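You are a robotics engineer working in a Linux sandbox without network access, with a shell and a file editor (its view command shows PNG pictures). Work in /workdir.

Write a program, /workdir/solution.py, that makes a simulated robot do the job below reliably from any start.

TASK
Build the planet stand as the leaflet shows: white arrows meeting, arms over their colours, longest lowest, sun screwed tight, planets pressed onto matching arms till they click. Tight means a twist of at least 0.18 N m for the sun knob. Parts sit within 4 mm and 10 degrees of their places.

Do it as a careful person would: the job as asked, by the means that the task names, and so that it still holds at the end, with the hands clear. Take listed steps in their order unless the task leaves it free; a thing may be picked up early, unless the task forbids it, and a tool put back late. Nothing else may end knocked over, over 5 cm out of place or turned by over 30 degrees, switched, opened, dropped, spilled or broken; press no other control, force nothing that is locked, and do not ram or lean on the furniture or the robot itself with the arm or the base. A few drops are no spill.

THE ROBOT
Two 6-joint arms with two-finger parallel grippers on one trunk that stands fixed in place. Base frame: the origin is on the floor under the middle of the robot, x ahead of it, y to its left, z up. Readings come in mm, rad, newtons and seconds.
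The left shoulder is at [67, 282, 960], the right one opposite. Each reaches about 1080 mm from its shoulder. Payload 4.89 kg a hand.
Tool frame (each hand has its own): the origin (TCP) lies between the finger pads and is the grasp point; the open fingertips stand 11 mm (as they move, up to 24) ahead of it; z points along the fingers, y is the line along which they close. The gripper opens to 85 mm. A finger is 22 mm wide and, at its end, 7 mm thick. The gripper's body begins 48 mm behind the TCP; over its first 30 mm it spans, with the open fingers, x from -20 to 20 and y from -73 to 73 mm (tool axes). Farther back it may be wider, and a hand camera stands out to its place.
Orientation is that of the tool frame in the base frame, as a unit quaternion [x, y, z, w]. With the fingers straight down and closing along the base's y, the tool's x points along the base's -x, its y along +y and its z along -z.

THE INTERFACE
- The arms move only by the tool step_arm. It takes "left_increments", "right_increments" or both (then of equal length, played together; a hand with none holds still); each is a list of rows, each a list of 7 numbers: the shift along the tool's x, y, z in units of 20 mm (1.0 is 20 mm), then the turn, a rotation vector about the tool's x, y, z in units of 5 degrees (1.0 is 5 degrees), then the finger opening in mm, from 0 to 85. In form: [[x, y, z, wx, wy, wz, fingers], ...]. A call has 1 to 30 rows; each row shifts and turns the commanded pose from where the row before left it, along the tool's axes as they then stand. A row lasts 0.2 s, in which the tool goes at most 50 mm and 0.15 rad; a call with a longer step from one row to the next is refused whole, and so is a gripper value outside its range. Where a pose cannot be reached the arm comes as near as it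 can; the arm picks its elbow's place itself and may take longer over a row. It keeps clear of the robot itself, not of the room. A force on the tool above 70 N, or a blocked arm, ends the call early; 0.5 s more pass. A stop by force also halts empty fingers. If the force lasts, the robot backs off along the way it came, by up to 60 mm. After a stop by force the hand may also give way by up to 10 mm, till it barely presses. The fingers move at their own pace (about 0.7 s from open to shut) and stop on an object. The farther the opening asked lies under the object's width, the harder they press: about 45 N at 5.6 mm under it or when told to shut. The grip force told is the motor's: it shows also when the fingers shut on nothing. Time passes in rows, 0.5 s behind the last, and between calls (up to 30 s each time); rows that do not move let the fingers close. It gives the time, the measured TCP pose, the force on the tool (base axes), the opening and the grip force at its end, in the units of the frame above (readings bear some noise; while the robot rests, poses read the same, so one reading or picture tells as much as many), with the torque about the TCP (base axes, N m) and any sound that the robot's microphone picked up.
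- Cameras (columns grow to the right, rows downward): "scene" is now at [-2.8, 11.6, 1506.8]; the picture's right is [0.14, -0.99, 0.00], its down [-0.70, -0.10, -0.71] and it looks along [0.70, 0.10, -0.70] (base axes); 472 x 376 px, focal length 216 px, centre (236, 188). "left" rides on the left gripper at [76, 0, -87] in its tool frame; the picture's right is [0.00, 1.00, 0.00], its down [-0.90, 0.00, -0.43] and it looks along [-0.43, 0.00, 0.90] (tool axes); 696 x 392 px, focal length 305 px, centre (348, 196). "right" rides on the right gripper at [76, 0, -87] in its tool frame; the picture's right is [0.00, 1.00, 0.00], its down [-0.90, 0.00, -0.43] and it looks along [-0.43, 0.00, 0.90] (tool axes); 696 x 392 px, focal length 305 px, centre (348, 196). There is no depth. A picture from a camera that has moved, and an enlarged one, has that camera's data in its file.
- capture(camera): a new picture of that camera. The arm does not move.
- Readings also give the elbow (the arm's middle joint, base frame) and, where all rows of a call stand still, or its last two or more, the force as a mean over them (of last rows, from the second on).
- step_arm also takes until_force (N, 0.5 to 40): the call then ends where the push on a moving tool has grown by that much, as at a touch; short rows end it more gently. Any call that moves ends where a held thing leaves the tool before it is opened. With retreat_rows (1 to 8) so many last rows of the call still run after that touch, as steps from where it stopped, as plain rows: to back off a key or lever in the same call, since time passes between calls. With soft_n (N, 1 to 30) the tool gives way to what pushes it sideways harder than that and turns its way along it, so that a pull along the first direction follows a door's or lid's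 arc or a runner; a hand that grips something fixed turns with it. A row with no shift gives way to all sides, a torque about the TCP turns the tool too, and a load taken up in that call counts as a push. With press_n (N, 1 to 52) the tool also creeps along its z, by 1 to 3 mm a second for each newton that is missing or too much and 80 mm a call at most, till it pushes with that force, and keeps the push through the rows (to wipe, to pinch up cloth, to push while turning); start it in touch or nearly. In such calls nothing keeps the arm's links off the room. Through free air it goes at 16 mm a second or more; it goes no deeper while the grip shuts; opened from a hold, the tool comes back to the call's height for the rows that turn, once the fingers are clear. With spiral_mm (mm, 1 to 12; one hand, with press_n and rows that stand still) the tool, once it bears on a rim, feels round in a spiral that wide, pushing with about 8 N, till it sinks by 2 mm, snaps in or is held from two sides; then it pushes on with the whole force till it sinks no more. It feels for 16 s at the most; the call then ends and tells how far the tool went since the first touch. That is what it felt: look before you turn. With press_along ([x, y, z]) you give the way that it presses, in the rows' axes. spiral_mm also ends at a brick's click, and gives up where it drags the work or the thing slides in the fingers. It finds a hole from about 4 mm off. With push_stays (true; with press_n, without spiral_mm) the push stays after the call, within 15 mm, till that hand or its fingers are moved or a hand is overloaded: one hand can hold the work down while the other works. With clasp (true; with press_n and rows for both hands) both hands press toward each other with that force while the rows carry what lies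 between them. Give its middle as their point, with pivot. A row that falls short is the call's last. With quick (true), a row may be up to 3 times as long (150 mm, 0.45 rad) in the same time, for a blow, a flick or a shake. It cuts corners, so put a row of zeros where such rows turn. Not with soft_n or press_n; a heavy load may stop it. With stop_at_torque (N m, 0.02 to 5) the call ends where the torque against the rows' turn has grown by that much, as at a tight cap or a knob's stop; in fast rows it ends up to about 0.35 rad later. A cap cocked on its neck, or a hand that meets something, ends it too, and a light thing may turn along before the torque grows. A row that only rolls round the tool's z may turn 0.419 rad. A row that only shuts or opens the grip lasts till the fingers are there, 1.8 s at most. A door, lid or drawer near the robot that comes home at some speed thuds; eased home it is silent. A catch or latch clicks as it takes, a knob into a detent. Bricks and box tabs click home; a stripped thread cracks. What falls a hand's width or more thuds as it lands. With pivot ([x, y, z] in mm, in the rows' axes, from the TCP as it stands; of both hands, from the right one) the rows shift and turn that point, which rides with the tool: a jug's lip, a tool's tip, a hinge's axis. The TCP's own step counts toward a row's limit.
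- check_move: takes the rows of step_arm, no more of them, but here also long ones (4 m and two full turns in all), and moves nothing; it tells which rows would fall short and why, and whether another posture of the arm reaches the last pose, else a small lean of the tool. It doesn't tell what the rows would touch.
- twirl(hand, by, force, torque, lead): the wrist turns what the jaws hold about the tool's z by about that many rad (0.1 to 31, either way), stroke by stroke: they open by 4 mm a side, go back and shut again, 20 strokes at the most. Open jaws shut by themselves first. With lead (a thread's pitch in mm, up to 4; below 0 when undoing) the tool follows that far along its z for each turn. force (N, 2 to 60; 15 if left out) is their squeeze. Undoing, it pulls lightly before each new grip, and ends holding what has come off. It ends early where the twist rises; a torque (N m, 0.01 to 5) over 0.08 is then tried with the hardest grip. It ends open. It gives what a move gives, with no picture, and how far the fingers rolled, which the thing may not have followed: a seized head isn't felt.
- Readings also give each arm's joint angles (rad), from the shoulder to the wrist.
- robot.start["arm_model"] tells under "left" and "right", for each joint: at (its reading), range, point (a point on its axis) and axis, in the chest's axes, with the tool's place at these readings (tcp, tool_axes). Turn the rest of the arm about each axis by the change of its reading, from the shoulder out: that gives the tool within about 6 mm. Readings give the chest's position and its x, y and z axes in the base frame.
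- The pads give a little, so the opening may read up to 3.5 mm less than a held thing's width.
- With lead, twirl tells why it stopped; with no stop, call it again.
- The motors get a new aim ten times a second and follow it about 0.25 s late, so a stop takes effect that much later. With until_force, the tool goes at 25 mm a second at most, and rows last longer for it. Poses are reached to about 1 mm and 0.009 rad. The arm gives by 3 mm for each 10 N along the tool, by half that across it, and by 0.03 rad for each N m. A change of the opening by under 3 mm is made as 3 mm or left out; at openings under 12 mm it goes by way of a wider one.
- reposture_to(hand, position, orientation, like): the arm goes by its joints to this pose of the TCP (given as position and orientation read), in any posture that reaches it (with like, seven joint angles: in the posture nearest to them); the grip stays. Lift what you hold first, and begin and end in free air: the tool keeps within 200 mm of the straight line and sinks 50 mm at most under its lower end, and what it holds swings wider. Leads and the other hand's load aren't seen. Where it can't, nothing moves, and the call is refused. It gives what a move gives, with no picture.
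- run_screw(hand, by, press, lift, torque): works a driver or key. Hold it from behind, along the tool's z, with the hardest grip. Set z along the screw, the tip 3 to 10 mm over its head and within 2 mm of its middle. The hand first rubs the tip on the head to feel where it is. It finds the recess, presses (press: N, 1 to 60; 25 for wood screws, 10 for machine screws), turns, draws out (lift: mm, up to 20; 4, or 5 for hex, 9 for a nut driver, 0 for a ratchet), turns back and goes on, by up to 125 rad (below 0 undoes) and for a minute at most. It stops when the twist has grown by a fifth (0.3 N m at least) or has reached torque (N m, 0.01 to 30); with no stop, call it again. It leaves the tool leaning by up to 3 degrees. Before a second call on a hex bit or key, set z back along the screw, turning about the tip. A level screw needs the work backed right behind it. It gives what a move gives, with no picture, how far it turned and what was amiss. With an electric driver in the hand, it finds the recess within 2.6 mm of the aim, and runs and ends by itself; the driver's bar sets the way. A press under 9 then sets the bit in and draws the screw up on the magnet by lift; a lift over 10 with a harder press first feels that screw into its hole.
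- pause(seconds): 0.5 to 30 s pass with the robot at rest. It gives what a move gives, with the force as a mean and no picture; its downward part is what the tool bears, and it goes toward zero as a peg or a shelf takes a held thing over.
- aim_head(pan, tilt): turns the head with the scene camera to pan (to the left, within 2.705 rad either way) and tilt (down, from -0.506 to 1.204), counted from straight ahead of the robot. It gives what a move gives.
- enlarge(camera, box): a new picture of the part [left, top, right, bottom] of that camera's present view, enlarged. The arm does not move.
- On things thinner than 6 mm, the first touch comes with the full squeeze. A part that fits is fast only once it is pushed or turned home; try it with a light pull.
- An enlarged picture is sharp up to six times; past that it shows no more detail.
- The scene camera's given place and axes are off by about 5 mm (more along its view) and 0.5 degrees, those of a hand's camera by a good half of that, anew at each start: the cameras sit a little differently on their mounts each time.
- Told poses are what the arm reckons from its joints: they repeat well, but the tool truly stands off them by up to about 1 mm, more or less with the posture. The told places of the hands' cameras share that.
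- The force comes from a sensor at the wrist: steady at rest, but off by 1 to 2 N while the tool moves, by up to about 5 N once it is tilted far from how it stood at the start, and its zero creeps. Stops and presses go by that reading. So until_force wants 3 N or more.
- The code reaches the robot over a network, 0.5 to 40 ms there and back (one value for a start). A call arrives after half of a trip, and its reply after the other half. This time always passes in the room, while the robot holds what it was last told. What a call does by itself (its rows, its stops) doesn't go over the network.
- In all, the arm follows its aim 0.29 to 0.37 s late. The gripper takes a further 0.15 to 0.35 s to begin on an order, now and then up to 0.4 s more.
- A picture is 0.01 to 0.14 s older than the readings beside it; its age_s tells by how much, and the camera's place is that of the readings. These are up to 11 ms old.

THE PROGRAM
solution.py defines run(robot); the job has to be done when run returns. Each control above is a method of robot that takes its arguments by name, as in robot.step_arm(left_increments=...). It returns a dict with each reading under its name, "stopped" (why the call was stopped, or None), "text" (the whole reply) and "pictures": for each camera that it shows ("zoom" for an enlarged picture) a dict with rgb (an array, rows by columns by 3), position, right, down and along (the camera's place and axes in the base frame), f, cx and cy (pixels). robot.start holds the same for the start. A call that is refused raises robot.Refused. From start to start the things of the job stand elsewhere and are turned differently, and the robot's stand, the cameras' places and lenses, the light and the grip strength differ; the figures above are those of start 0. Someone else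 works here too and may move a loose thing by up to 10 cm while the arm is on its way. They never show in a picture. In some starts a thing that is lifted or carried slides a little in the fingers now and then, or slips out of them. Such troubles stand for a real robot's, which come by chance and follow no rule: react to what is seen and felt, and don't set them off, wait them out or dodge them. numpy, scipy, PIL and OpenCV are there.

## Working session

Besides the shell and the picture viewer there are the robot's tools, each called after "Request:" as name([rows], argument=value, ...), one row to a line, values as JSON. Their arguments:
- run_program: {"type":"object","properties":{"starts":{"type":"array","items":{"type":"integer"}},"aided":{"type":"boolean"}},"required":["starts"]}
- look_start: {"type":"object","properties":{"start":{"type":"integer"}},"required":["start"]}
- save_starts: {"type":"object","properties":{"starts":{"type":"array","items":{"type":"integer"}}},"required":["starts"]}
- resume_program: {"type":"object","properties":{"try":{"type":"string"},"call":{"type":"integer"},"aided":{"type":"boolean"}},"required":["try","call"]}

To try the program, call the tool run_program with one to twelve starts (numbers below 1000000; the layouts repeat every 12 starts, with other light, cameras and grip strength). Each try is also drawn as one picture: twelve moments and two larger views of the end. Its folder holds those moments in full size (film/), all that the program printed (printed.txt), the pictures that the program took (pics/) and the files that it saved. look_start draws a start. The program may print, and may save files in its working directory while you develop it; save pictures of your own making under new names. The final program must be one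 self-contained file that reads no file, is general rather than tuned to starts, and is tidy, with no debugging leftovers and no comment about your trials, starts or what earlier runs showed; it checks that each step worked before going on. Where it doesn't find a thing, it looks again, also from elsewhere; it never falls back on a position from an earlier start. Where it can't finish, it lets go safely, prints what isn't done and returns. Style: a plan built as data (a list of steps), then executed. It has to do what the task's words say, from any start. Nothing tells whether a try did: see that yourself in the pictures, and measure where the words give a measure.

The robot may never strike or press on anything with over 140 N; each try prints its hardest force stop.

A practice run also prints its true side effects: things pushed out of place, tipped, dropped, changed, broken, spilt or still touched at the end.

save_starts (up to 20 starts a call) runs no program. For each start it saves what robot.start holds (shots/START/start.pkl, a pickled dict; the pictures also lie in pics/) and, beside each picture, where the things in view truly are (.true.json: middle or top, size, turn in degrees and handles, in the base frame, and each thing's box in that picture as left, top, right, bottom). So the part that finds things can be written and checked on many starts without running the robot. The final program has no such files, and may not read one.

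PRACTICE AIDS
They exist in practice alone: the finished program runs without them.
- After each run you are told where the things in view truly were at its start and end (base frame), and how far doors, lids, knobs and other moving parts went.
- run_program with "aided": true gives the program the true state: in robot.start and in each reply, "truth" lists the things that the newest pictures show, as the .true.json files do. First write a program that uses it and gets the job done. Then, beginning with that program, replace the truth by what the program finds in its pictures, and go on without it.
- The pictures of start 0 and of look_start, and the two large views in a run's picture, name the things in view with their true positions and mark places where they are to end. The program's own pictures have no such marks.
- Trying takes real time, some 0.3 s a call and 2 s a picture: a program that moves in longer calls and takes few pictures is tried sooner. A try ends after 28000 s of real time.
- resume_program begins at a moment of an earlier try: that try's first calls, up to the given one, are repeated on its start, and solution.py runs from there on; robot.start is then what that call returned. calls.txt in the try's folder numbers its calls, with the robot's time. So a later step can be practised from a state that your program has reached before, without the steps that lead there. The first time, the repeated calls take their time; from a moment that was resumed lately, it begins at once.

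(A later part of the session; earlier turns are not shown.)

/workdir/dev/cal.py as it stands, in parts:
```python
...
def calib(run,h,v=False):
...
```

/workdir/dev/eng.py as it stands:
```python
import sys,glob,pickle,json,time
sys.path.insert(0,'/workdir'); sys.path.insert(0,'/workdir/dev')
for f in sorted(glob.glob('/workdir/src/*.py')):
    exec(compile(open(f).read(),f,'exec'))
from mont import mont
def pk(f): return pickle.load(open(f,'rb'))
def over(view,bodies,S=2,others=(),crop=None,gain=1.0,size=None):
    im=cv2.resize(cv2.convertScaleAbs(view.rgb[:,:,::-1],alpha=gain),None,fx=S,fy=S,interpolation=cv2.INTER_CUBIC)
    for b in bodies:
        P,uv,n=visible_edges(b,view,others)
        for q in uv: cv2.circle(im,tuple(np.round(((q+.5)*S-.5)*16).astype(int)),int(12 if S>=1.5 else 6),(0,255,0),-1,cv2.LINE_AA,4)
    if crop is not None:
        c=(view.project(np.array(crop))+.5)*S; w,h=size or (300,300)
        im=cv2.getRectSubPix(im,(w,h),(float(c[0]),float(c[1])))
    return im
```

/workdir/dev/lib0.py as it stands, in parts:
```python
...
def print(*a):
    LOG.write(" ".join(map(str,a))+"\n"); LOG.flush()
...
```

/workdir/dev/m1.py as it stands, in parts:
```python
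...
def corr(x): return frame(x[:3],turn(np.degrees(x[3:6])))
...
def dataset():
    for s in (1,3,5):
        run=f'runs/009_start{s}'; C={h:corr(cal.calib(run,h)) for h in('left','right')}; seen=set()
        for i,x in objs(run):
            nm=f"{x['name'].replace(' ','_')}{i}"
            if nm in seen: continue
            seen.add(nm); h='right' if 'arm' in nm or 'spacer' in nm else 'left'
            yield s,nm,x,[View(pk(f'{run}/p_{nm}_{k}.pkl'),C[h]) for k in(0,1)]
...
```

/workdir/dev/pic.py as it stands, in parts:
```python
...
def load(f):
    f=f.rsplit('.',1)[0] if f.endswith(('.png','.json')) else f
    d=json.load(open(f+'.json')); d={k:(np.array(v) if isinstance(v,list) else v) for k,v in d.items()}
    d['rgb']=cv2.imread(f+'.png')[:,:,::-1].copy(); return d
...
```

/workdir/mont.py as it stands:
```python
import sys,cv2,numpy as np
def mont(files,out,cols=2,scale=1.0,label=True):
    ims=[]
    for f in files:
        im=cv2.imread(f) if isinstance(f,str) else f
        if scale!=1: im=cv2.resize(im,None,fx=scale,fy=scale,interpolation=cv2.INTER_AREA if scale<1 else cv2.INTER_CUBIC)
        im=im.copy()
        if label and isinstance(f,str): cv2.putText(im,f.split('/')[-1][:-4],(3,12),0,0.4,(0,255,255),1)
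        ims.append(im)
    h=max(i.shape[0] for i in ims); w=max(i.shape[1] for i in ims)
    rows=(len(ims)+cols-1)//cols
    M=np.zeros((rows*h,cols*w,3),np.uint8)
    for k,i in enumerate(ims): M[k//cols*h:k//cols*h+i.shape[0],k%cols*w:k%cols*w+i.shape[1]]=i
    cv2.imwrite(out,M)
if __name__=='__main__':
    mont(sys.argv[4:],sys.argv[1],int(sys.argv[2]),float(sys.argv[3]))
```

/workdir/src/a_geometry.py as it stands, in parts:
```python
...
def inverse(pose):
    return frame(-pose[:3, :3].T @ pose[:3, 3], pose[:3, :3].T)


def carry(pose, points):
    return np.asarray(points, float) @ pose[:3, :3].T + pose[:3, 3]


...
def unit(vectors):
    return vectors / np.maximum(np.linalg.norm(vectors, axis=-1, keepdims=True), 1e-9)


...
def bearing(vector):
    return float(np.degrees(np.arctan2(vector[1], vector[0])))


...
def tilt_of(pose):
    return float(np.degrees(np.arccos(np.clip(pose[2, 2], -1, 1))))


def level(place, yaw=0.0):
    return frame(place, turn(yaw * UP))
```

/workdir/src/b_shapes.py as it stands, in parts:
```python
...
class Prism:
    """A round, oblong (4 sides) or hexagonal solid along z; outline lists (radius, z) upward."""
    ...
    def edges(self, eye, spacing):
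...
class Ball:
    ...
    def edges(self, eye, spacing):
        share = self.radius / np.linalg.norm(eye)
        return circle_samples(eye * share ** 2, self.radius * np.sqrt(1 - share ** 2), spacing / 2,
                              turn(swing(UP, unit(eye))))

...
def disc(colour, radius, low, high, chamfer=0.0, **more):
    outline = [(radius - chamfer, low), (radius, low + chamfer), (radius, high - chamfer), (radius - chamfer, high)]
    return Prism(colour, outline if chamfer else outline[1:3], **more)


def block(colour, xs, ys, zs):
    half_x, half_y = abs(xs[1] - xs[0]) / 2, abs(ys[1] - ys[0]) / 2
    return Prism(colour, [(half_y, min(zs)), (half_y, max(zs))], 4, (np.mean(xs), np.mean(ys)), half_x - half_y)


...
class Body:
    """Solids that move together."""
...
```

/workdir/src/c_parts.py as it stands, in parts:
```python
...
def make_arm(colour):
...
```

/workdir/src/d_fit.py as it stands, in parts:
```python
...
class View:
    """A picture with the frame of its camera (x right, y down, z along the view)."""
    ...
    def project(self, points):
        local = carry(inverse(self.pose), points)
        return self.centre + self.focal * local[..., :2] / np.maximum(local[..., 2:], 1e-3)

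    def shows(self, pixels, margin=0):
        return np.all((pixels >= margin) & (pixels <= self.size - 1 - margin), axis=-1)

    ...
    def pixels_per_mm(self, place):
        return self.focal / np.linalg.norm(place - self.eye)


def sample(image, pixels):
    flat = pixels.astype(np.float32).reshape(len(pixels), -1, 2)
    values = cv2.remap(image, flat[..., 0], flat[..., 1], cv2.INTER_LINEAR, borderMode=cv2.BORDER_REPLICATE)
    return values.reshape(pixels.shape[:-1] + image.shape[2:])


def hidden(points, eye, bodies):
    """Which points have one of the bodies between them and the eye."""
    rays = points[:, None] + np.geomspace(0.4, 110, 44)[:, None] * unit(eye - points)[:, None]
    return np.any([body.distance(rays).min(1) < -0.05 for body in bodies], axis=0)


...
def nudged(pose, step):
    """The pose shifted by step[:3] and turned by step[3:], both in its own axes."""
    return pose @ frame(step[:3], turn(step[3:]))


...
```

```bash
cd /workdir && time python3 dev/m1.py
```

```text
1 blue_planet_arm0 [887.0, -384.0, 764.0] -86.0 0 -> [ 882.3 -325.5  753.1] -86.1 0.4 0.75 0.1
1 orange_planet_arm1 [792.0, -367.0, 764.0] -52.0 0 -> [ 761.8 -327.9  752.8] -51.9 0.0 0.71 0.1
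1 brass_spacer2 [656.0, -266.0, 752.0] 69.0 46 -> [ 655.5 -265.1  750.9] -0.7 46.9 0.62 0.5
1 brass_spacer3 [676.0, -380.0, 754.0] -108.0 0 -> [ 675.  -379.7  753. ] 0.4 0.7 0.74 0.1
1 zodiac_dial0 [890.0, 280.0, 755.0] -65.0 0 -> [888.5 279.6 757.1] -65.1 1.4 0.68 0.1
1 blue_planet1 [712.0, 176.0, 765.0] -17.0 90 -> [714.6 174.5 765.8] -8.6 85.7 0.39 0.7
1 orange_planet2 [707.0, 314.0, 765.0] -170.0 89 -> [708.5 313.4 767.1] -4.3 87.6 0.6 0.7
1 red_planet3 [683.0, 486.0, 752.0] 45.0 75 -> [684.  483.5 752.9] 35.3 76.2 0.64 0.8
3 blue_planet_arm0 [693.0, -126.0, 764.0] -163.0 0 -> [ 748.3 -110.6  752.6] -162.5 2.0 0.76 0.2
3 orange_planet_arm1 [882.0, -212.0, 764.0] -94.0 0 -> [ 884.7 -164.   752.7] -94.2 0.8 0.73 0.2
3 brass_spacer2 [654.0, -37.0, 751.0] 27.0 32 -> [652.9 -39.  750.2] 0.3 29.8 0.53 0.9
3 brass_spacer3 [801.0, -93.0, 754.0] -17.0 0 -> [800.1 -95.1 753.2] 0.2 0.7 0.81 0.2
3 zodiac_dial0 [911.0, 283.0, 755.0] 81.0 0 -> [911.3 282.3 755.7] 81.4 1.0 0.69 0.2
3 blue_planet1 [691.0, 437.0, 765.0] 36.0 90 -> [693.4 438.5 764.9] -51.4 90.3 0.53 1.3
3 red_planet2 [775.0, 529.0, 752.0] -108.0 74 -> [772.7 531.2 752.5] 43.3 74.4 0.75 1.2
3 green_planet3 [600.0, 408.0, 752.0] -21.0 73 -> [595.9 407.  754. ] -0.8 71.3 0.81 1.3
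5 blue_planet_arm0 [766.0, -169.0, 764.0] 95.0 0 -> [ 771.4 -225.5  753.6] 94.9 1.2 0.72 0.2
5 orange_planet_arm1 [690.0, -203.0, 764.0] 62.0 0 -> [ 667.7 -245.6  753.3] 62.0 1.1 0.81 0.2
5 brass_spacer2 [649.0, -92.0, 750.0] -92.0 25 -> [649.2 -91.4 748.7] 0.2 24.2 0.63 0.9
5 brass_spacer3 [863.0, -109.0, 754.0] -150.0 0 -> [ 862.9 -108.8  753.2] -0.3 0.6 0.91 0.2
5 zodiac_dial0 [851.0, 271.0, 755.0] -172.0 0 -> [850.  269.7 756.9] -171.6 1.0 0.7 0.2
5 blue_planet1 [796.0, 401.0, 765.0] 179.0 90 -> [792.9 399.9 765.3] -170.7 90.5 0.53 1.3
5 orange_planet2 [846.0, 507.0, 757.0] 94.0 89 -> [849.2 507.7 757.7] 3.9 85.5 0.48 1.3
5 red_planet3 [673.0, 299.0, 761.0] 7.0 73 -> [668.8 297.4 762.6] -0.0 74.5 0.76 1.3
real	0m18.012s
user	0m31.645s
sys	0m1.026s
```

View /workdir/v/a.png

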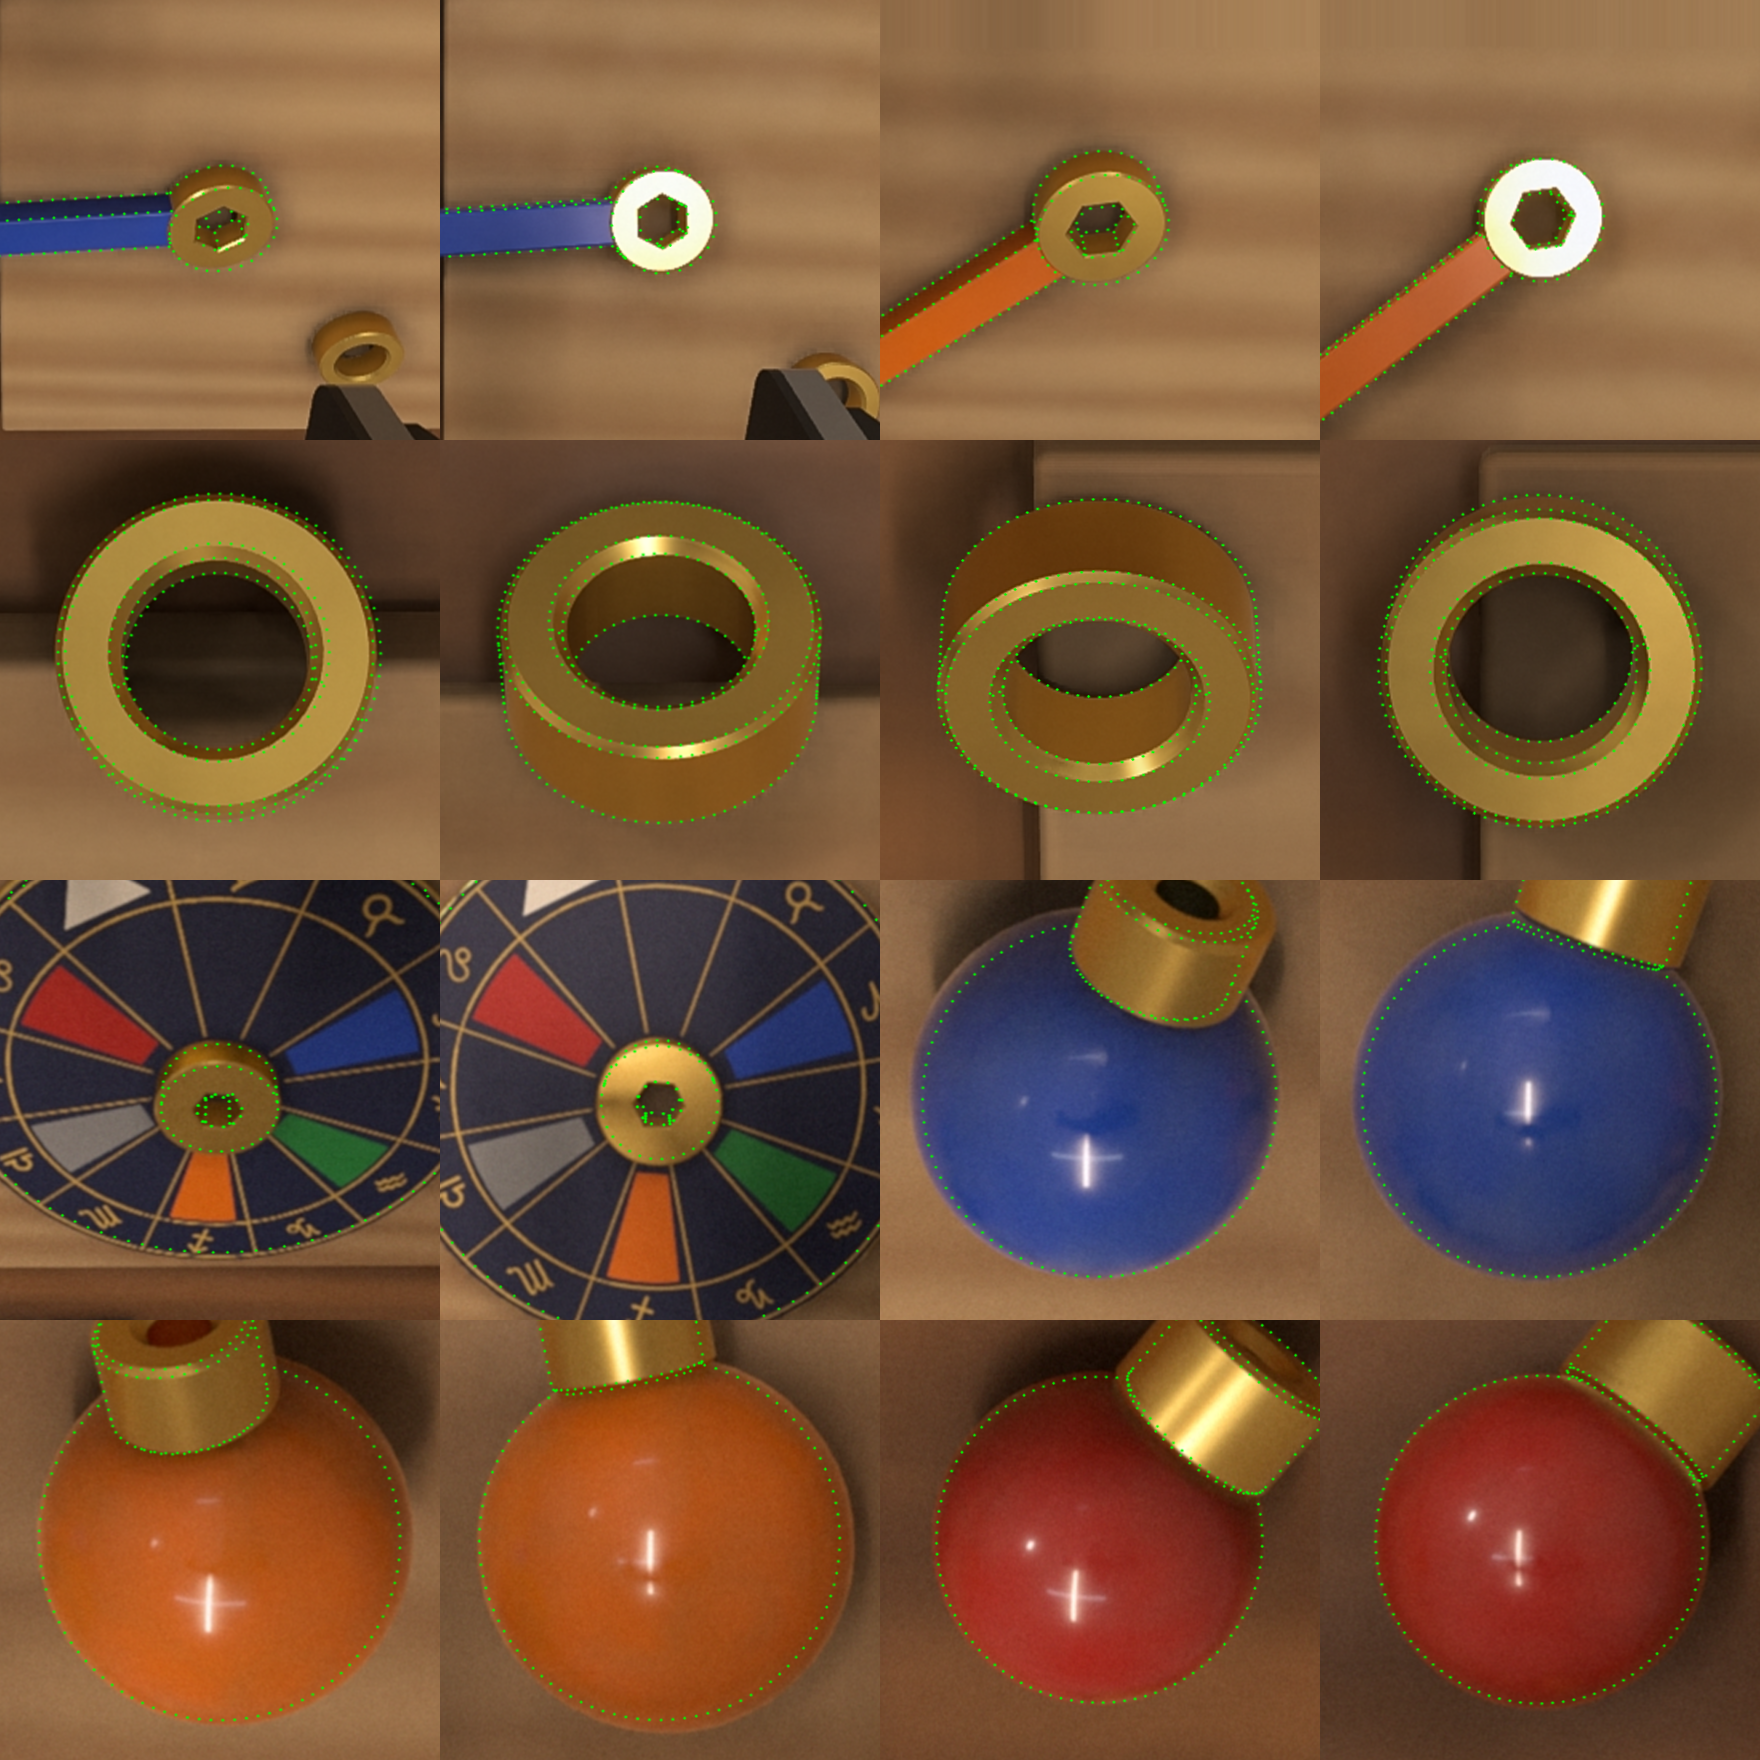

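```bash
cd /workdir && cat > dev/m2.py <<'E'
from m1 import *
R=pk('dev/m1.pkl'); ims=[]
for (s,nm,x,V),(_,_,_,pose) in zip(dataset(),R):
    if 'arm' in nm and s in (3,5):
        b=make_arm(nm.split('_')[0]).at(pose)
        ims.append(over(V[0],[b],4,crop=carry(pose,[ARM_LENGTHS[nm.split('_')[0]],0,10]),size=(400,400)))
for s,h,k in((1,'left',0),(1,'left',3),(3,'right',5),(5,'right',3)):
    p=pk(f'runs/009_start{s}/p_{h}_post{k}.pkl'); im=p['rgb'][:,:,::-1]; H,W=im.shape[:2]; ims.append(cv2.resize(im[:,W//2-H//2:W//2+H//2],(400,400)))
mont(ims,'v/a.png',4)
E
python3 dev/m2.py; python3 - <<'E'
import json,glob
S={}
for f in glob.glob('/workdir/shots/*/pics/*.true.json')+glob.glob('/workdir/shots/*/*.true.json'):
    d=json.load(open(f)); d=d.get('things',d) if isinstance(d,dict) else d
    for x in d: S.setdefault(x['name'],set()).add(tuple(x['size']))
for k,v in S.items(): print(k,sorted(v)[:6])
print(x)
E
```

```text
zodiac dial [(163.0, 163.0, 13.0)]
blue planet arm [(143.0, 28.0, 30.0)]
orange planet arm [(125.0, 28.0, 30.0)]
brass spacer [(25.0, 25.0, 10.0)]
red planet arm [(109.0, 28.0, 30.0)]
green planet arm [(93.0, 28.0, 30.0)]
grey planet arm [(77.0, 28.0, 30.0)]
blue planet [(31.0, 31.0, 39.0)]
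orange planet [(33.0, 33.0, 41.0)]
red planet [(26.0, 26.0, 33.0)]
green planet [(28.0, 28.0, 35.0)]
grey planet [(24.0, 24.0, 31.0)]
sun knob [(40.0, 40.0, 50.0)]
{'name': 'grey planet', 'centre': [838.0, 417.0, 760.0], 'size': [24.0, 24.0, 31.0], 'yaw': -76.0, 'tilt': 76, 'foot_top_z': [745.0, 775.0], 'box': [454, 273, 460, 285]}
```

View /workdir/v/a.png

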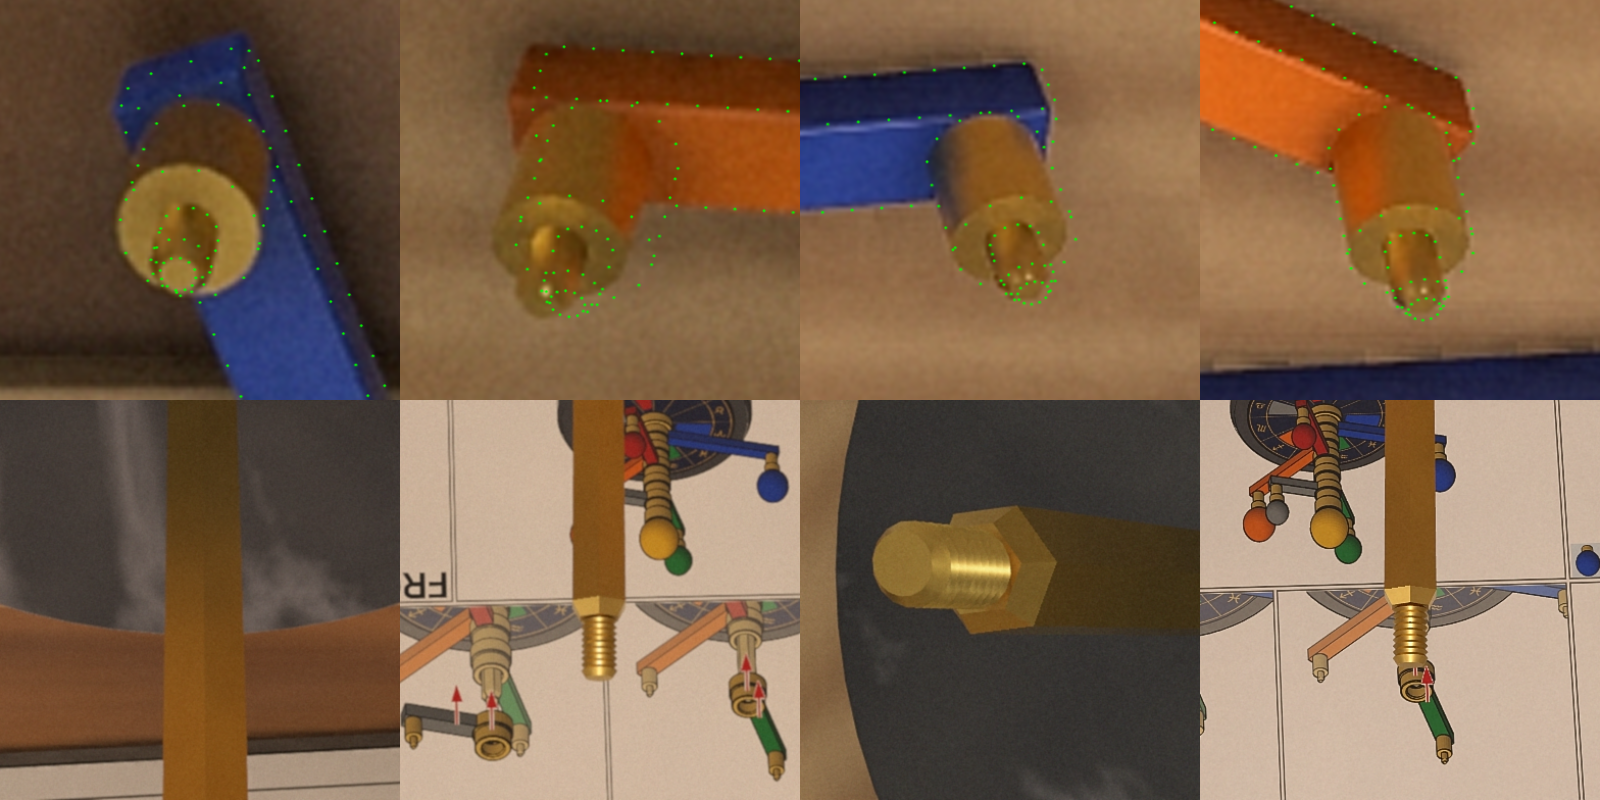

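```bash
cd /workdir && cat > dev/dims.py <<'E'
from eng import *
def fitdims(make,d0,items,iters=12,sig=None,spread=(3,3,3,10,10,5),span=10,others=()):
    """make(d,key)->Body; items: list of [key,pose,views(,spread)]"""
    names=list(d0); d=dict(d0); n=len(names)
    for it in range(iters):
        w0=max(1.8,span*0.5*0.7**it); J=[];M=[];T=[]
        for k,item in enumerate(items):
            key,pose,views=item[:3]; b=make(d,key).at(pose)
            bs=[make({**d,nm:d[nm]+1e-3},key) for nm in names]
            for v in views:
                eye=carry(inverse(pose),v.eye); sp=max(.5,5/v.pixels_per_mm(b.place))+1.234e-2
                E=lambda bb:np.vstack([s.edges(eye,sp) for s in bb.solids])
                e=E(b); P=carry(pose,e[:,:3]); uv=v.project(P); al=v.project(P+.1*e[:,3:]@pose[:3,:3].T)-uv
                keep=v.shows(uv,4)&(np.linalg.norm(al,axis=1)>.02*v.pixels_per_mm(b.place)); keep[keep]=~hidden(P[keep],v.eye,[b,*others])
                nr=unit(al)[:,::-1]*[1,-1]; j=np.zeros((len(e),n+6*len(items)))
                for i,bb in enumerate(bs):
                    e2=E(bb)
                    if len(e2)==len(e): j[:,i]=((v.project(carry(pose,e2[:,:3]))-uv)*nr).sum(1)/1e-3
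                for i,st in enumerate(np.eye(6)): j[:,n+6*k+i]=((v.project(carry(nudged(pose,.01*st),e[:,:3]))-uv)*nr).sum(1)/.01
                uv,nr,j=uv[keep],nr[keep],j[keep]
                if len(uv)==0: continue
                off=np.arange(-span,span+1); ac=uv[:,None]+off[:,None]*nr[:,None]
                t=sum(sample(v.tones,ac+s*nr[:,None,::-1]*[1,-1]) for s in(-2,0,2))/3
                S=np.linalg.norm(gaussian_filter1d(t,.8,axis=1,order=1,mode='nearest'),axis=2); r=np.arange(len(S))
                pk_=(S[:,1:-1]>=S[:,:-2])&(S[:,1:-1]>=S[:,2:]); lk=pk_*S[:,1:-1]*np.exp(-.5*(off[1:-1]/w0)**2); be=lk.argmax(1)+1
                a,tp,c=(S[r,be+s] for s in(-1,0,1)); M.append(be-span+np.clip(.5*(a-c)/np.minimum(a-2*tp+c,-1e-9),-.5,.5)); T.append((lk.max(1)>0)*tp**2/(tp**2+.03**2)); J.append(j)
        J=np.vstack(J);M=np.concatenate(M);T=np.concatenate(T); x=np.zeros(J.shape[1])
        pr=np.r_[[(sig or {}).get(nm,.5) for nm in names],np.concatenate([np.maximum(i[3] if len(i)>3 else spread,1e-3) for i in items])]
        for _ in range(6):
            w=T/(1+((M-J@x)/(w0/1.8))**2)**2/4; H=J.T*w@J+np.diag(1/pr**2); x=np.linalg.solve(H,J.T@(w*M))
        for i,nm in enumerate(names): d[nm]+=x[i]
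        for k,item in enumerate(items): item[1]=nudged(item[1],x[n+6*k:n+6*k+6])
    sd=np.sqrt(np.diag(np.linalg.inv(H)))
    print({nm:(round(float(d[nm]),2),round(float(sd[i]),2)) for i,nm in enumerate(names)},'inl',np.mean((abs(M-J@x)<1.5)&(T>.15)).round(2))
    return d
E
cat > dev/m3.py <<'E'
from m1 import *
from dims import fitdims
R=pk('dev/m1.pkl'); D=[(s,nm,x,V,r[3]) for (s,nm,x,V),r in zip(dataset(),R)]; ims=[]
def sp(d,k):
    h=d['h'];r=d['r'];c=d['c']
    return Body('s',[disc('b',d['R'],-h,h,d['C'],hole=Prism('b',[(r+c,-h),(r,-h+d['cz']),(r,h-d['cz']),(r+c,h)]))])
I=[[None,p,V] for s,nm,x,V,p in D if 'spacer' in nm]
d=fitdims(sp,dict(R=12.5,h=5,C=.6,r=7.3,c=1,cz=1),I); print([i[1][:3,3].round(1) for i in I]); ims+=[over(v,[sp(d,0).at(I[1][1])],1.3,crop=I[1][1][:3,3],size=(440,440)) for v in I[1][2]]
def pl(d,k):
    r=d[k]; z=-r-d['l'+k]
    return Body('p',[Ball('b',r),disc('b',d['R'],z,-r+3,d['C'],hole=Prism('b',[(d['rr'],z),(d['r'],z+1.5),(d['r'],z+8)]))])
I=[[nm.split('_')[0],p,V] for s,nm,x,V,p in D if 'planet' in nm and 'arm' not in nm]
d=fitdims(pl,dict(blue=16,orange=17,red=13,green=14,lblue=7.5,lorange=7.5,lred=7.5,lgreen=7.5,R=7.2,C=.5,r=2.8,rr=4),I,span=20,iters=16); print([(i[0],i[1][:3,3].round(1),round(tilt_of(i[1]))) for i in I])
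for k in(0,2): ims+=[over(I[k][2][0],[pl(d,I[k][0]).at(I[k][1])],1.3,crop=carry(I[k][1],[0,0,-10]),size=(440,440))]
def ar(d,k):
    L=d[k]
    return Body('a',[disc('b',d['R'],-5,d['h'],hole=disc('b',d['hex'],-5,d['h'],sides=6)),block('c',(12,L+d['e']),(-d['w'],d['w']),(d['b0'],d['b1'])),disc('b',d['br'],d['b1'],d['bz'],at=(L,0)),Prism('b',[(d['pr'],d['bz']),(d['pr'],d['pz']-1.5),(1,d['pz'])],at=(L,0))])
I=[[nm.split('_')[0],p,V] for s,nm,x,V,p in D if 'arm' in nm]
d=fitdims(ar,dict(blue=122,orange=105,R=14,h=5,hex=6.3,e=7,w=6,b0=-5,b1=3,br=5.8,bz=17,pr=2.5,pz=24.5),I,iters=16); print([(i[0],i[1][:3,3].round(1),round(tilt_of(i[1]),1)) for i in I])
for k in(2,3): ims+=[over(I[k][2][0],[ar(d,I[k][0]).at(I[k][1])],4,crop=carry(I[k][1],c),size=(440,440)) for c in([0,0,0],[d[I[k][0]],0,10])]
def di(d,k):
    hole=disc('b',d['hex'],-8,d['h'],sides=6)
    return Body('d',[disc('b',d['r'],d['t'],d['h'],hole=hole),disc('n',d['R'],-8,d['t'],hole=hole)])
I=[[0,p,V] for s,nm,x,V,p in D if 'dial' in nm]
d=fitdims(di,dict(r=17,R=82,t=-5,h=5,hex=6.3),I); print([(i[1][:3,3].round(1),round(tilt_of(i[1]),1)) for i in I])
ims+=[over(v,[di(d,0).at(I[1][1])],5,crop=I[1][1][:3,3],size=(440,440)) for v in I[1][2]]
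def po(d,k):
    return Body('p',[Prism('b',[(d['a'],-90),(d['a'],d['z0']),(d['a1'],d['z1'])],6),Prism('b',[(d['r'],d['z1']),(d['r'],d['z2']),(d['r1'],0)])])
I=[]
for s in(1,3,5):
    run=f'runs/009_start{s}'
    for h in('left','right'):
        C=corr(cal.calib(run,h)); V=[View(pk(f'{run}/p_{h}_post{k}.pkl'),C) for k in(0,3,5)]
        d=dict(a=6,z0=-21,a1=4,z1=-17,r=3.9,z2=-2,r1=2.7)
        b,q=fit(po(d,0).at(level([860,35,897],90)),V,[2,2,3,.3,.3,2]); I.append([0,b.pose,V])
d=fitdims(po,d,I,span=20,iters=16,sig=dict(z0=2,z1=2)); print([(i[1][:3,3].round(1),round(tilt_of(i[1]),1),round(bearing(i[1][:3,0]),1)) for i in I])
ims+=[over(v,[po(d,0).at(I[1][1])],1.3,crop=I[1][1][:3,3]-[0,0,12],size=(440,440)) for v in I[1][2][1:]]
mont(ims,'v/a.png',4)
E
python3 dev/m3.py
```

```text
{'R': (12.43, 0.01), 'h': (4.99, 0.03), 'C': (0.56, 0.02), 'r': (7.31, 0.01), 'c': (0.98, 0.02), 'cz': (1.03, 0.04)} inl 0.77
[array([ 655.4, -265.1,  750.9]), array([ 675. , -379.6,  753.1]), array([652.8, -39.1, 750.5]), array([800.1, -95.2, 753.1]), array([649. , -91.4, 748.8]), array([ 862.9, -108.8,  753.2])]
{'blue': (16.17, 0.02), 'orange': (17.19, 0.03), 'red': (13.13, 0.02), 'green': (14.0, 0.03), 'lblue': (7.04, 0.05), 'lorange': (7.1, 0.06), 'lred': (6.99, 0.06), 'lgreen': (6.55, 0.11), 'R': (7.53, 0.02), 'C': (0.01, 0.02), 'r': (3.08, 0.08), 'rr': (4.33, 0.05)} inl 0.8
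[('blue', array([714.2, 174.3, 765.6]), 87), ('orange', array([708.9, 314.1, 766.3]), 86), ('red', array([684.2, 483.5, 752.3]), 77), ('blue', array([693.6, 439.1, 764.3]), 88), ('red', array([773.2, 531.3, 751.5]), 72), ('green', array([595.9, 407. , 754. ]), 73), ('blue', array([792. , 400. , 765.3]), 90), ('orange', array([849.1, 507.4, 756.8]), 86), ('red', array([668.7, 297.6, 762.6]), 73)]
{'blue': (121.18, 0.14), 'orange': (103.3, 0.13), 'R': (13.89, 0.04), 'h': (3.47, 0.17), 'hex': (6.45, 0.06), 'e': (6.58, 0.19), 'w': (5.92, 0.03), 'b0': (-5.05, 0.19), 'b1': (2.7, 0.17), 'br': (5.68, 0.06), 'bz': (16.11, 0.25), 'pr': (2.44, 0.07), 'pz': (23.91, 0.26)} inl 0.83
[('blue', array([ 882.4, -326. ,  753.3]), 0.4), ('orange', array([ 761.8, -327.9,  753. ]), 0.4), ('blue', array([ 748.9, -110.6,  753. ]), 3.7), ('orange', array([ 884.7, -163.9,  753.2]), 1.0), ('blue', array([ 771.3, -225.4,  754.1]), 0.6), ('orange', array([ 667.9, -245.3,  753.7]), 0.8)]
{'r': (18.48, 0.07), 'R': (80.65, 0.09), 't': (-4.61, 0.27), 'h': (6.3, 0.26), 'hex': (6.4, 0.07)} inl 0.84
[(array([889.5, 279.3, 754.3]), 0.4), (array([911.2, 282.4, 754.4]), 0.6), (array([850.6, 269.7, 756.2]), 0.8)]
{'a': (6.0, 0.01), 'z0': (-19.02, 0.11), 'a1': (6.13, 0.02), 'z1': (-15.31, 0.06), 'r': (4.07, 0.01), 'z2': (-1.52, 0.06), 'r1': (3.05, 0.02)} inl 0.72
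[(array([862.1,  35.4, 899.9]), 0.5, 90.7), (array([860.1,  35.9, 896.3]), 0.4, 90.4), (array([859.7,  34. , 899.4]), 0.4, 89.7), (array([861.6,  32.3, 900.1]), 0.3, 90.2), (array([861.7,  33.7, 900.6]), 0.2, 90.0), (array([859.6,  34.9, 899.8]), 0.4, 89.6)]
```

View /workdir/v/a.png

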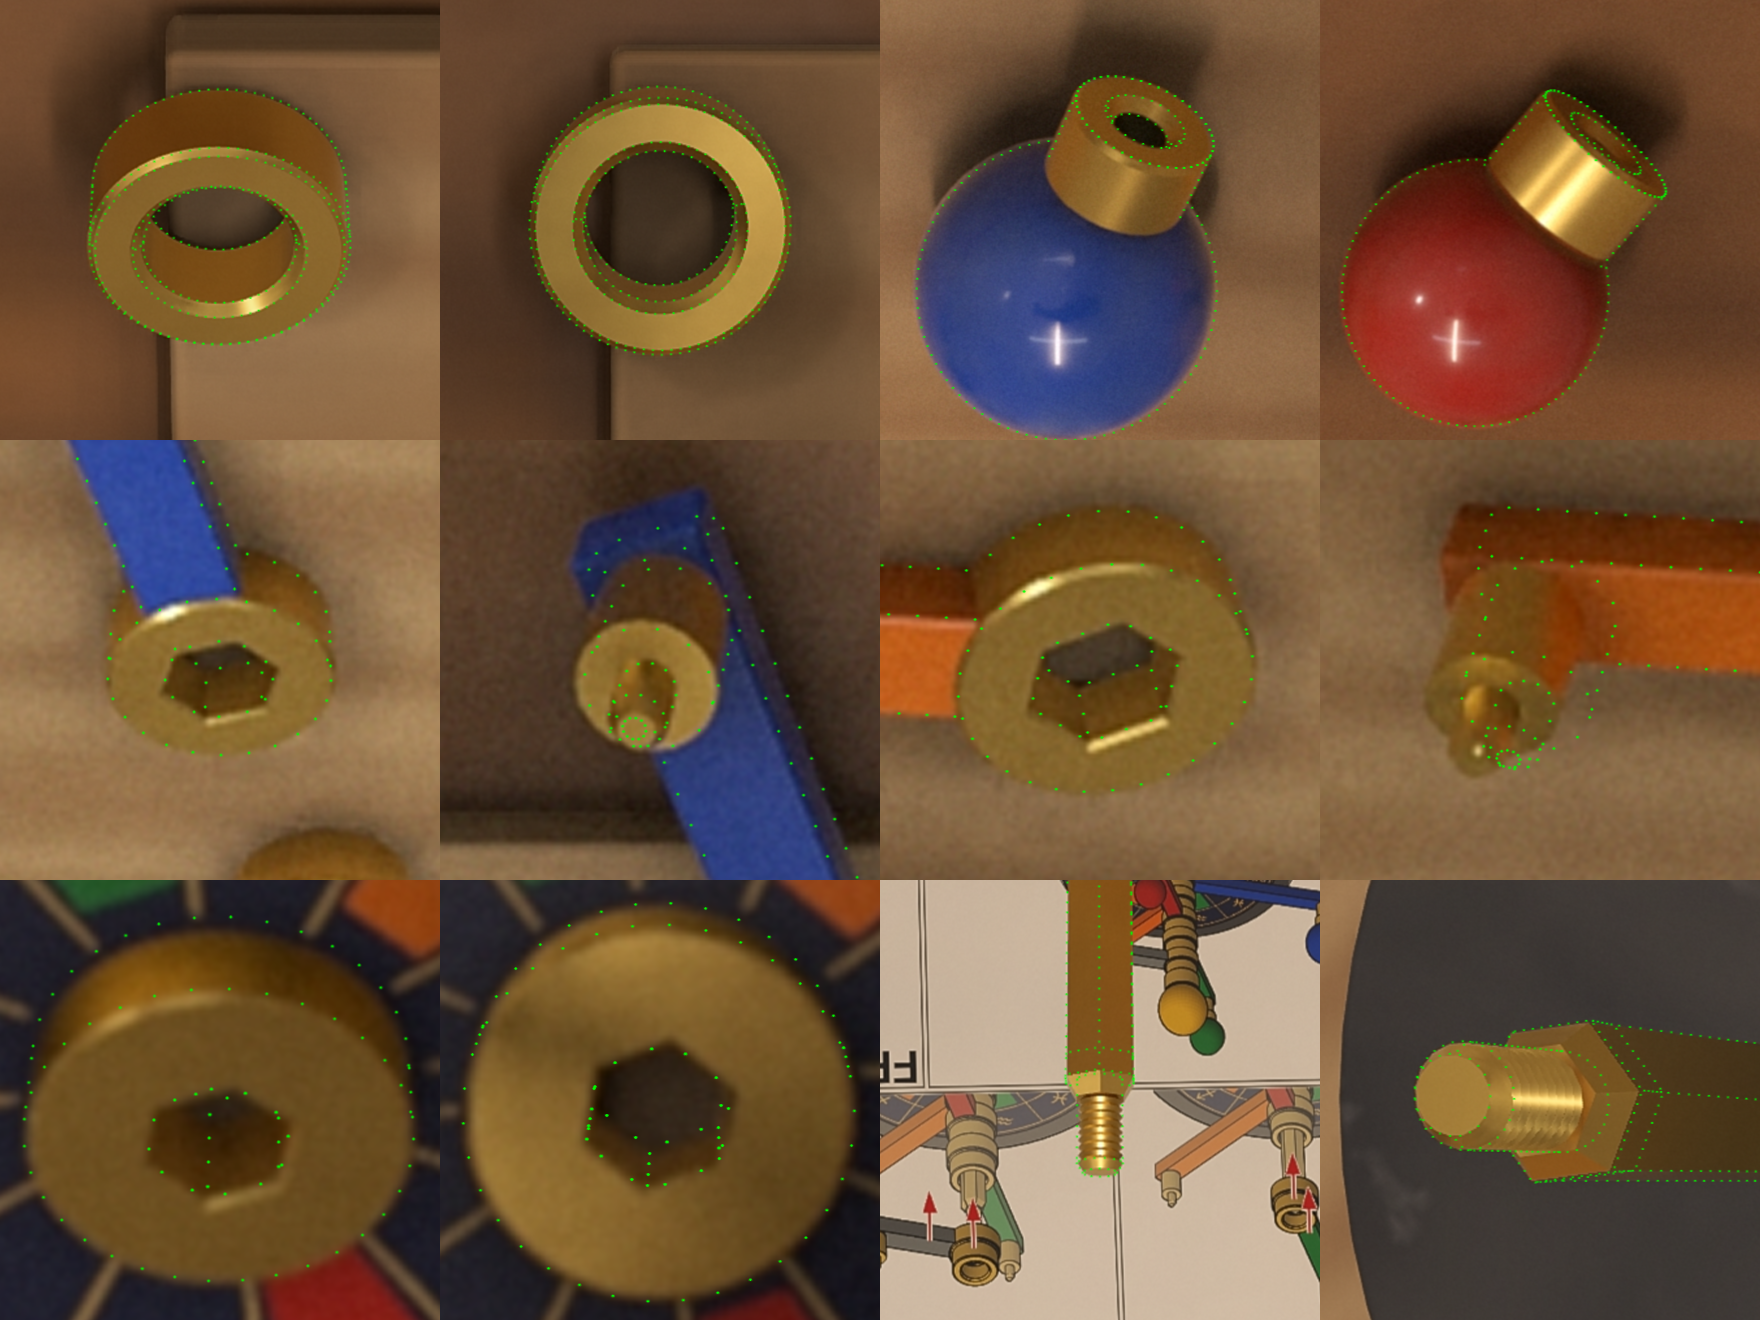

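```bash
cd /workdir && ls runs/009_start3/pics | head -30; cat runs/009_start3/pics/$(ls runs/009_start3/pics | grep json | grep right | head -1); for s in 0 1 2 3 4 5; do python3 -c "
import pickle;p=pickle.load(open('shots/$s/start.pkl','rb'))['pictures'];print([(k,v['f'],v['cx'],v['cy'],list(v.keys())[-3:]) for k,v in p.items()])"; done
cat > dev/m2.py <<'E'
from m1 import *
R=pk('dev/m1.pkl'); ims=[]
for (s,nm,x,V),(_,_,_,pose) in zip(dataset(),R):
    if 'arm' in nm and s in (3,):
        b=make_arm(nm.split('_')[0]).at(pose)
        for v in V: ims.append(over(v,[b],1.2)); print(v.focal,v.centre,v.size)
mont(ims,'v/a.png',2)
E
python3 dev/m2.py
```

```text
000_left.json
000_left.png
000_right.json
000_right.png
000_scene.json
000_scene.png
005_scene.json
005_scene.png
006_scene.json
006_scene.png
007_zoom.json
007_zoom.png
008_scene.json
008_scene.png
009_zoom.json
009_zoom.png
010_scene.json
010_scene.png
011_zoom.json
011_zoom.png
012_scene.json
012_scene.png
016_right.json
016_right.png
017_zoom.json
017_zoom.png
018_zoom.json
018_zoom.png
019_zoom.json
019_zoom.png
{"position": [470.5, -125.1, 1128.2], "right": [0.0016, 1.0, -0.0008], "down": [0.9034, -0.0011, 0.4289], "along": [0.4289, -0.0014, -0.9034], "f": 304.8, "cx": 348.0, "cy": 196.0, "age_s": 0.036}[('scene', 215.6, 236.0, 188.0, ['cy', 'age_s', 'rgb']), ('right', 304.8, 348.0, 196.0, ['cy', 'age_s', 'rgb']), ('left', 304.8, 348.0, 196.0, ['cy', 'age_s', 'rgb'])]
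[('scene', 200.5, 236.0, 188.0, ['cy', 'age_s', 'rgb']), ('right', 304.8, 348.0, 196.0, ['cy', 'age_s', 'rgb']), ('left', 304.8, 348.0, 196.0, ['cy', 'age_s', 'rgb'])]
[('scene', 216.5, 236.0, 188.0, ['cy', 'age_s', 'rgb']), ('right', 304.8, 348.0, 196.0, ['cy', 'age_s', 'rgb']), ('left', 304.8, 348.0, 196.0, ['cy', 'age_s', 'rgb'])]
[('scene', 220.3, 236.0, 188.0, ['cy', 'age_s', 'rgb']), ('right', 304.8, 348.0, 196.0, ['cy', 'age_s', 'rgb']), ('left', 304.8, 348.0, 196.0, ['cy', 'age_s', 'rgb'])]
[('scene', 186.9, 236.0, 188.0, ['cy', 'age_s', 'rgb']), ('right', 304.8, 348.0, 196.0, ['cy', 'age_s', 'rgb']), ('left', 304.8, 348.0, 196.0, ['cy', 'age_s', 'rgb'])]
[('scene', 183.7, 236.0, 188.0, ['cy', 'age_s', 'rgb']), ('right', 304.8, 348.0, 196.0, ['cy', 'age_s', 'rgb']), ('left', 304.8, 348.0, 196.0, ['cy', 'age_s', 'rgb'])]
548.0 [348.4 195.5] [696 392]
548.0 [347.5 195.5] [696 392]
623.9 [347.5 198.6] [696 392]
625.5 [346.5 194.5] [696 392]
```

View /workdir/v/a.png

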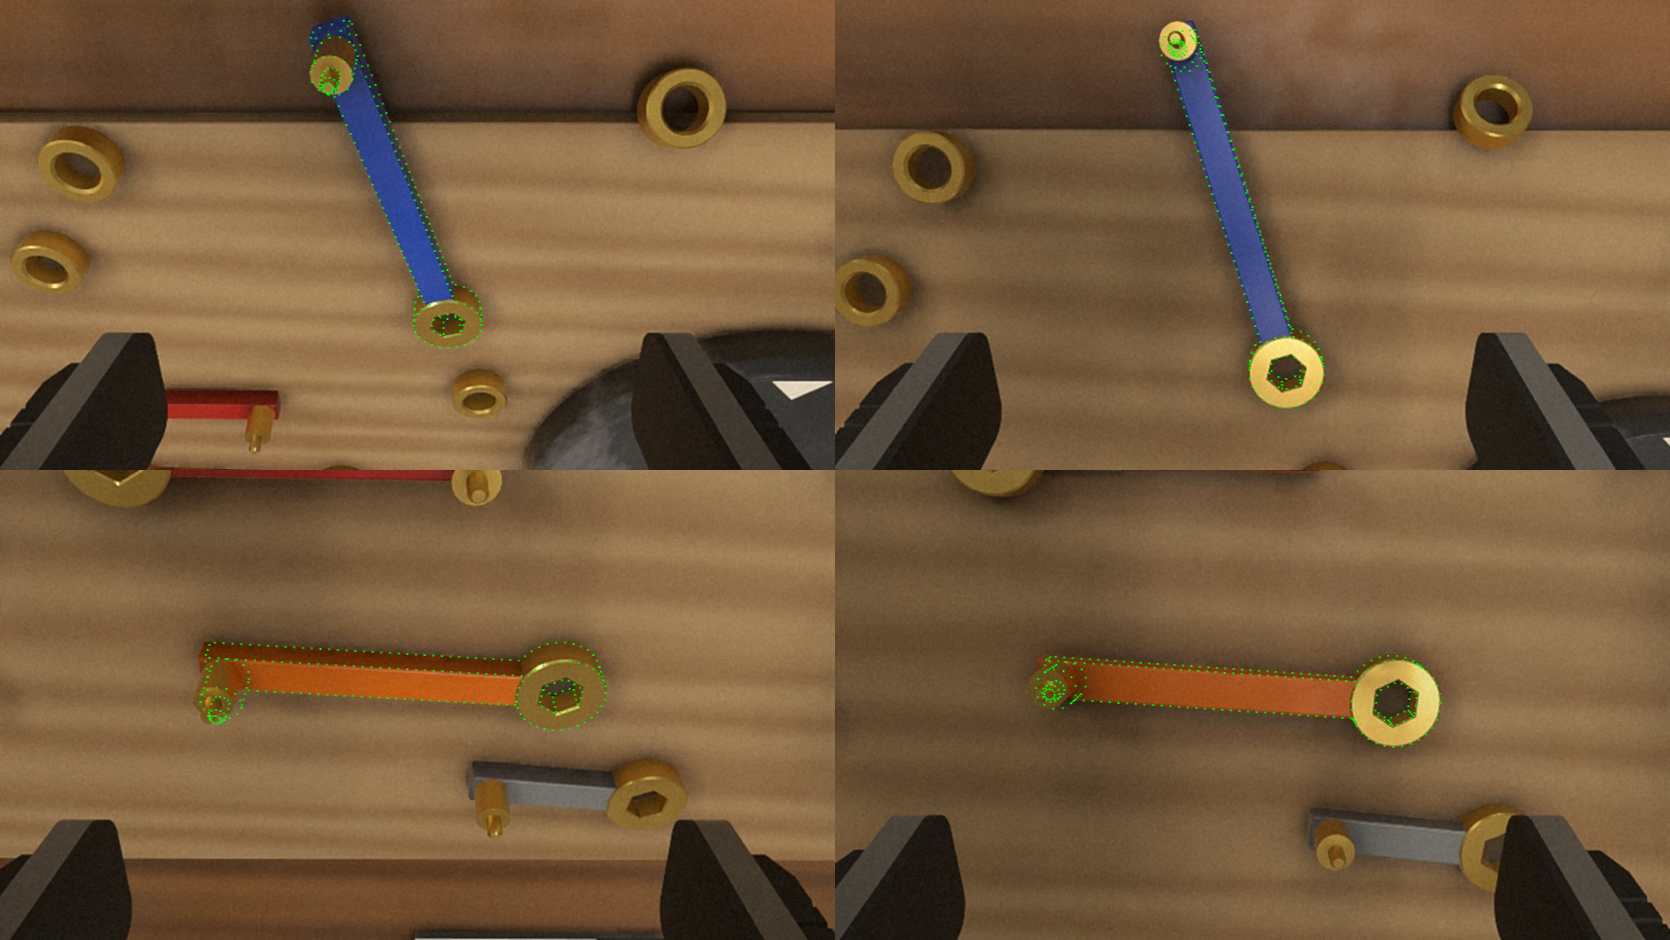

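```bash
cd /workdir && cat > dev/m4.py <<'E'
from m1 import *
ims=[]
for s,h in((1,'left'),(5,'right')):
    run=f'runs/009_start{s}'
    for k in('fing','fingp'):
        p=pk(f'{run}/p_{h}_{k}.pkl'); ims.append(cv2.convertScaleAbs(p['rgb'][:,:,::-1],alpha=1.8)); print(p['f'],p['cx'],p['cy'],p['state'][h+'_width'])
mont(ims,'v/a.png',2)
E
python3 dev/m4.py; cat dev/ov.py
```

```text
622.1 349.0 22.5 85.3
1086.1 -60.0 -106.9 85.3
622.1 349.0 22.5 85.3
1086.1 -60.0 -106.9 85.3
from cal import *
MOUNT=np.array([76.3,0,-87.1]); a=np.radians(25.47)
MR=np.array([[0,-np.cos(a),-np.sin(a)],[1,0,0],[0,-np.sin(a),np.cos(a)]])
def toolof(p):
    R=axes(p)@MR.T; return p['position']-R@MOUNT,R
def draw(p,lines,S=2,gain=1.0,crop=None):
    im=cv2.resize(cv2.convertScaleAbs(p['rgb'][:,:,::-1],alpha=gain),None,fx=S,fy=S,interpolation=cv2.INTER_CUBIC)
    for L in lines:
        uv=proj(p,L)*S-0.5
        cv2.polylines(im,[np.round(uv*16).astype(np.int32)],False,(0,255,0),1,cv2.LINE_AA,4)
    if crop: im=im[crop[1]*S:crop[3]*S,crop[0]*S:crop[2]*S]
    return im
def boxl(lo,hi):
    L=[]
    for ax in range(3):
        o=[i for i in range(3) if i!=ax]
        for a in(lo,hi):
            for b in(lo,hi):
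                P=np.zeros((2,3)); P[:,ax]=lo[ax],hi[ax]; P[:,o[0]]=a[o[0]]; P[:,o[1]]=b[o[1]]; L.append(P)
    return L
```

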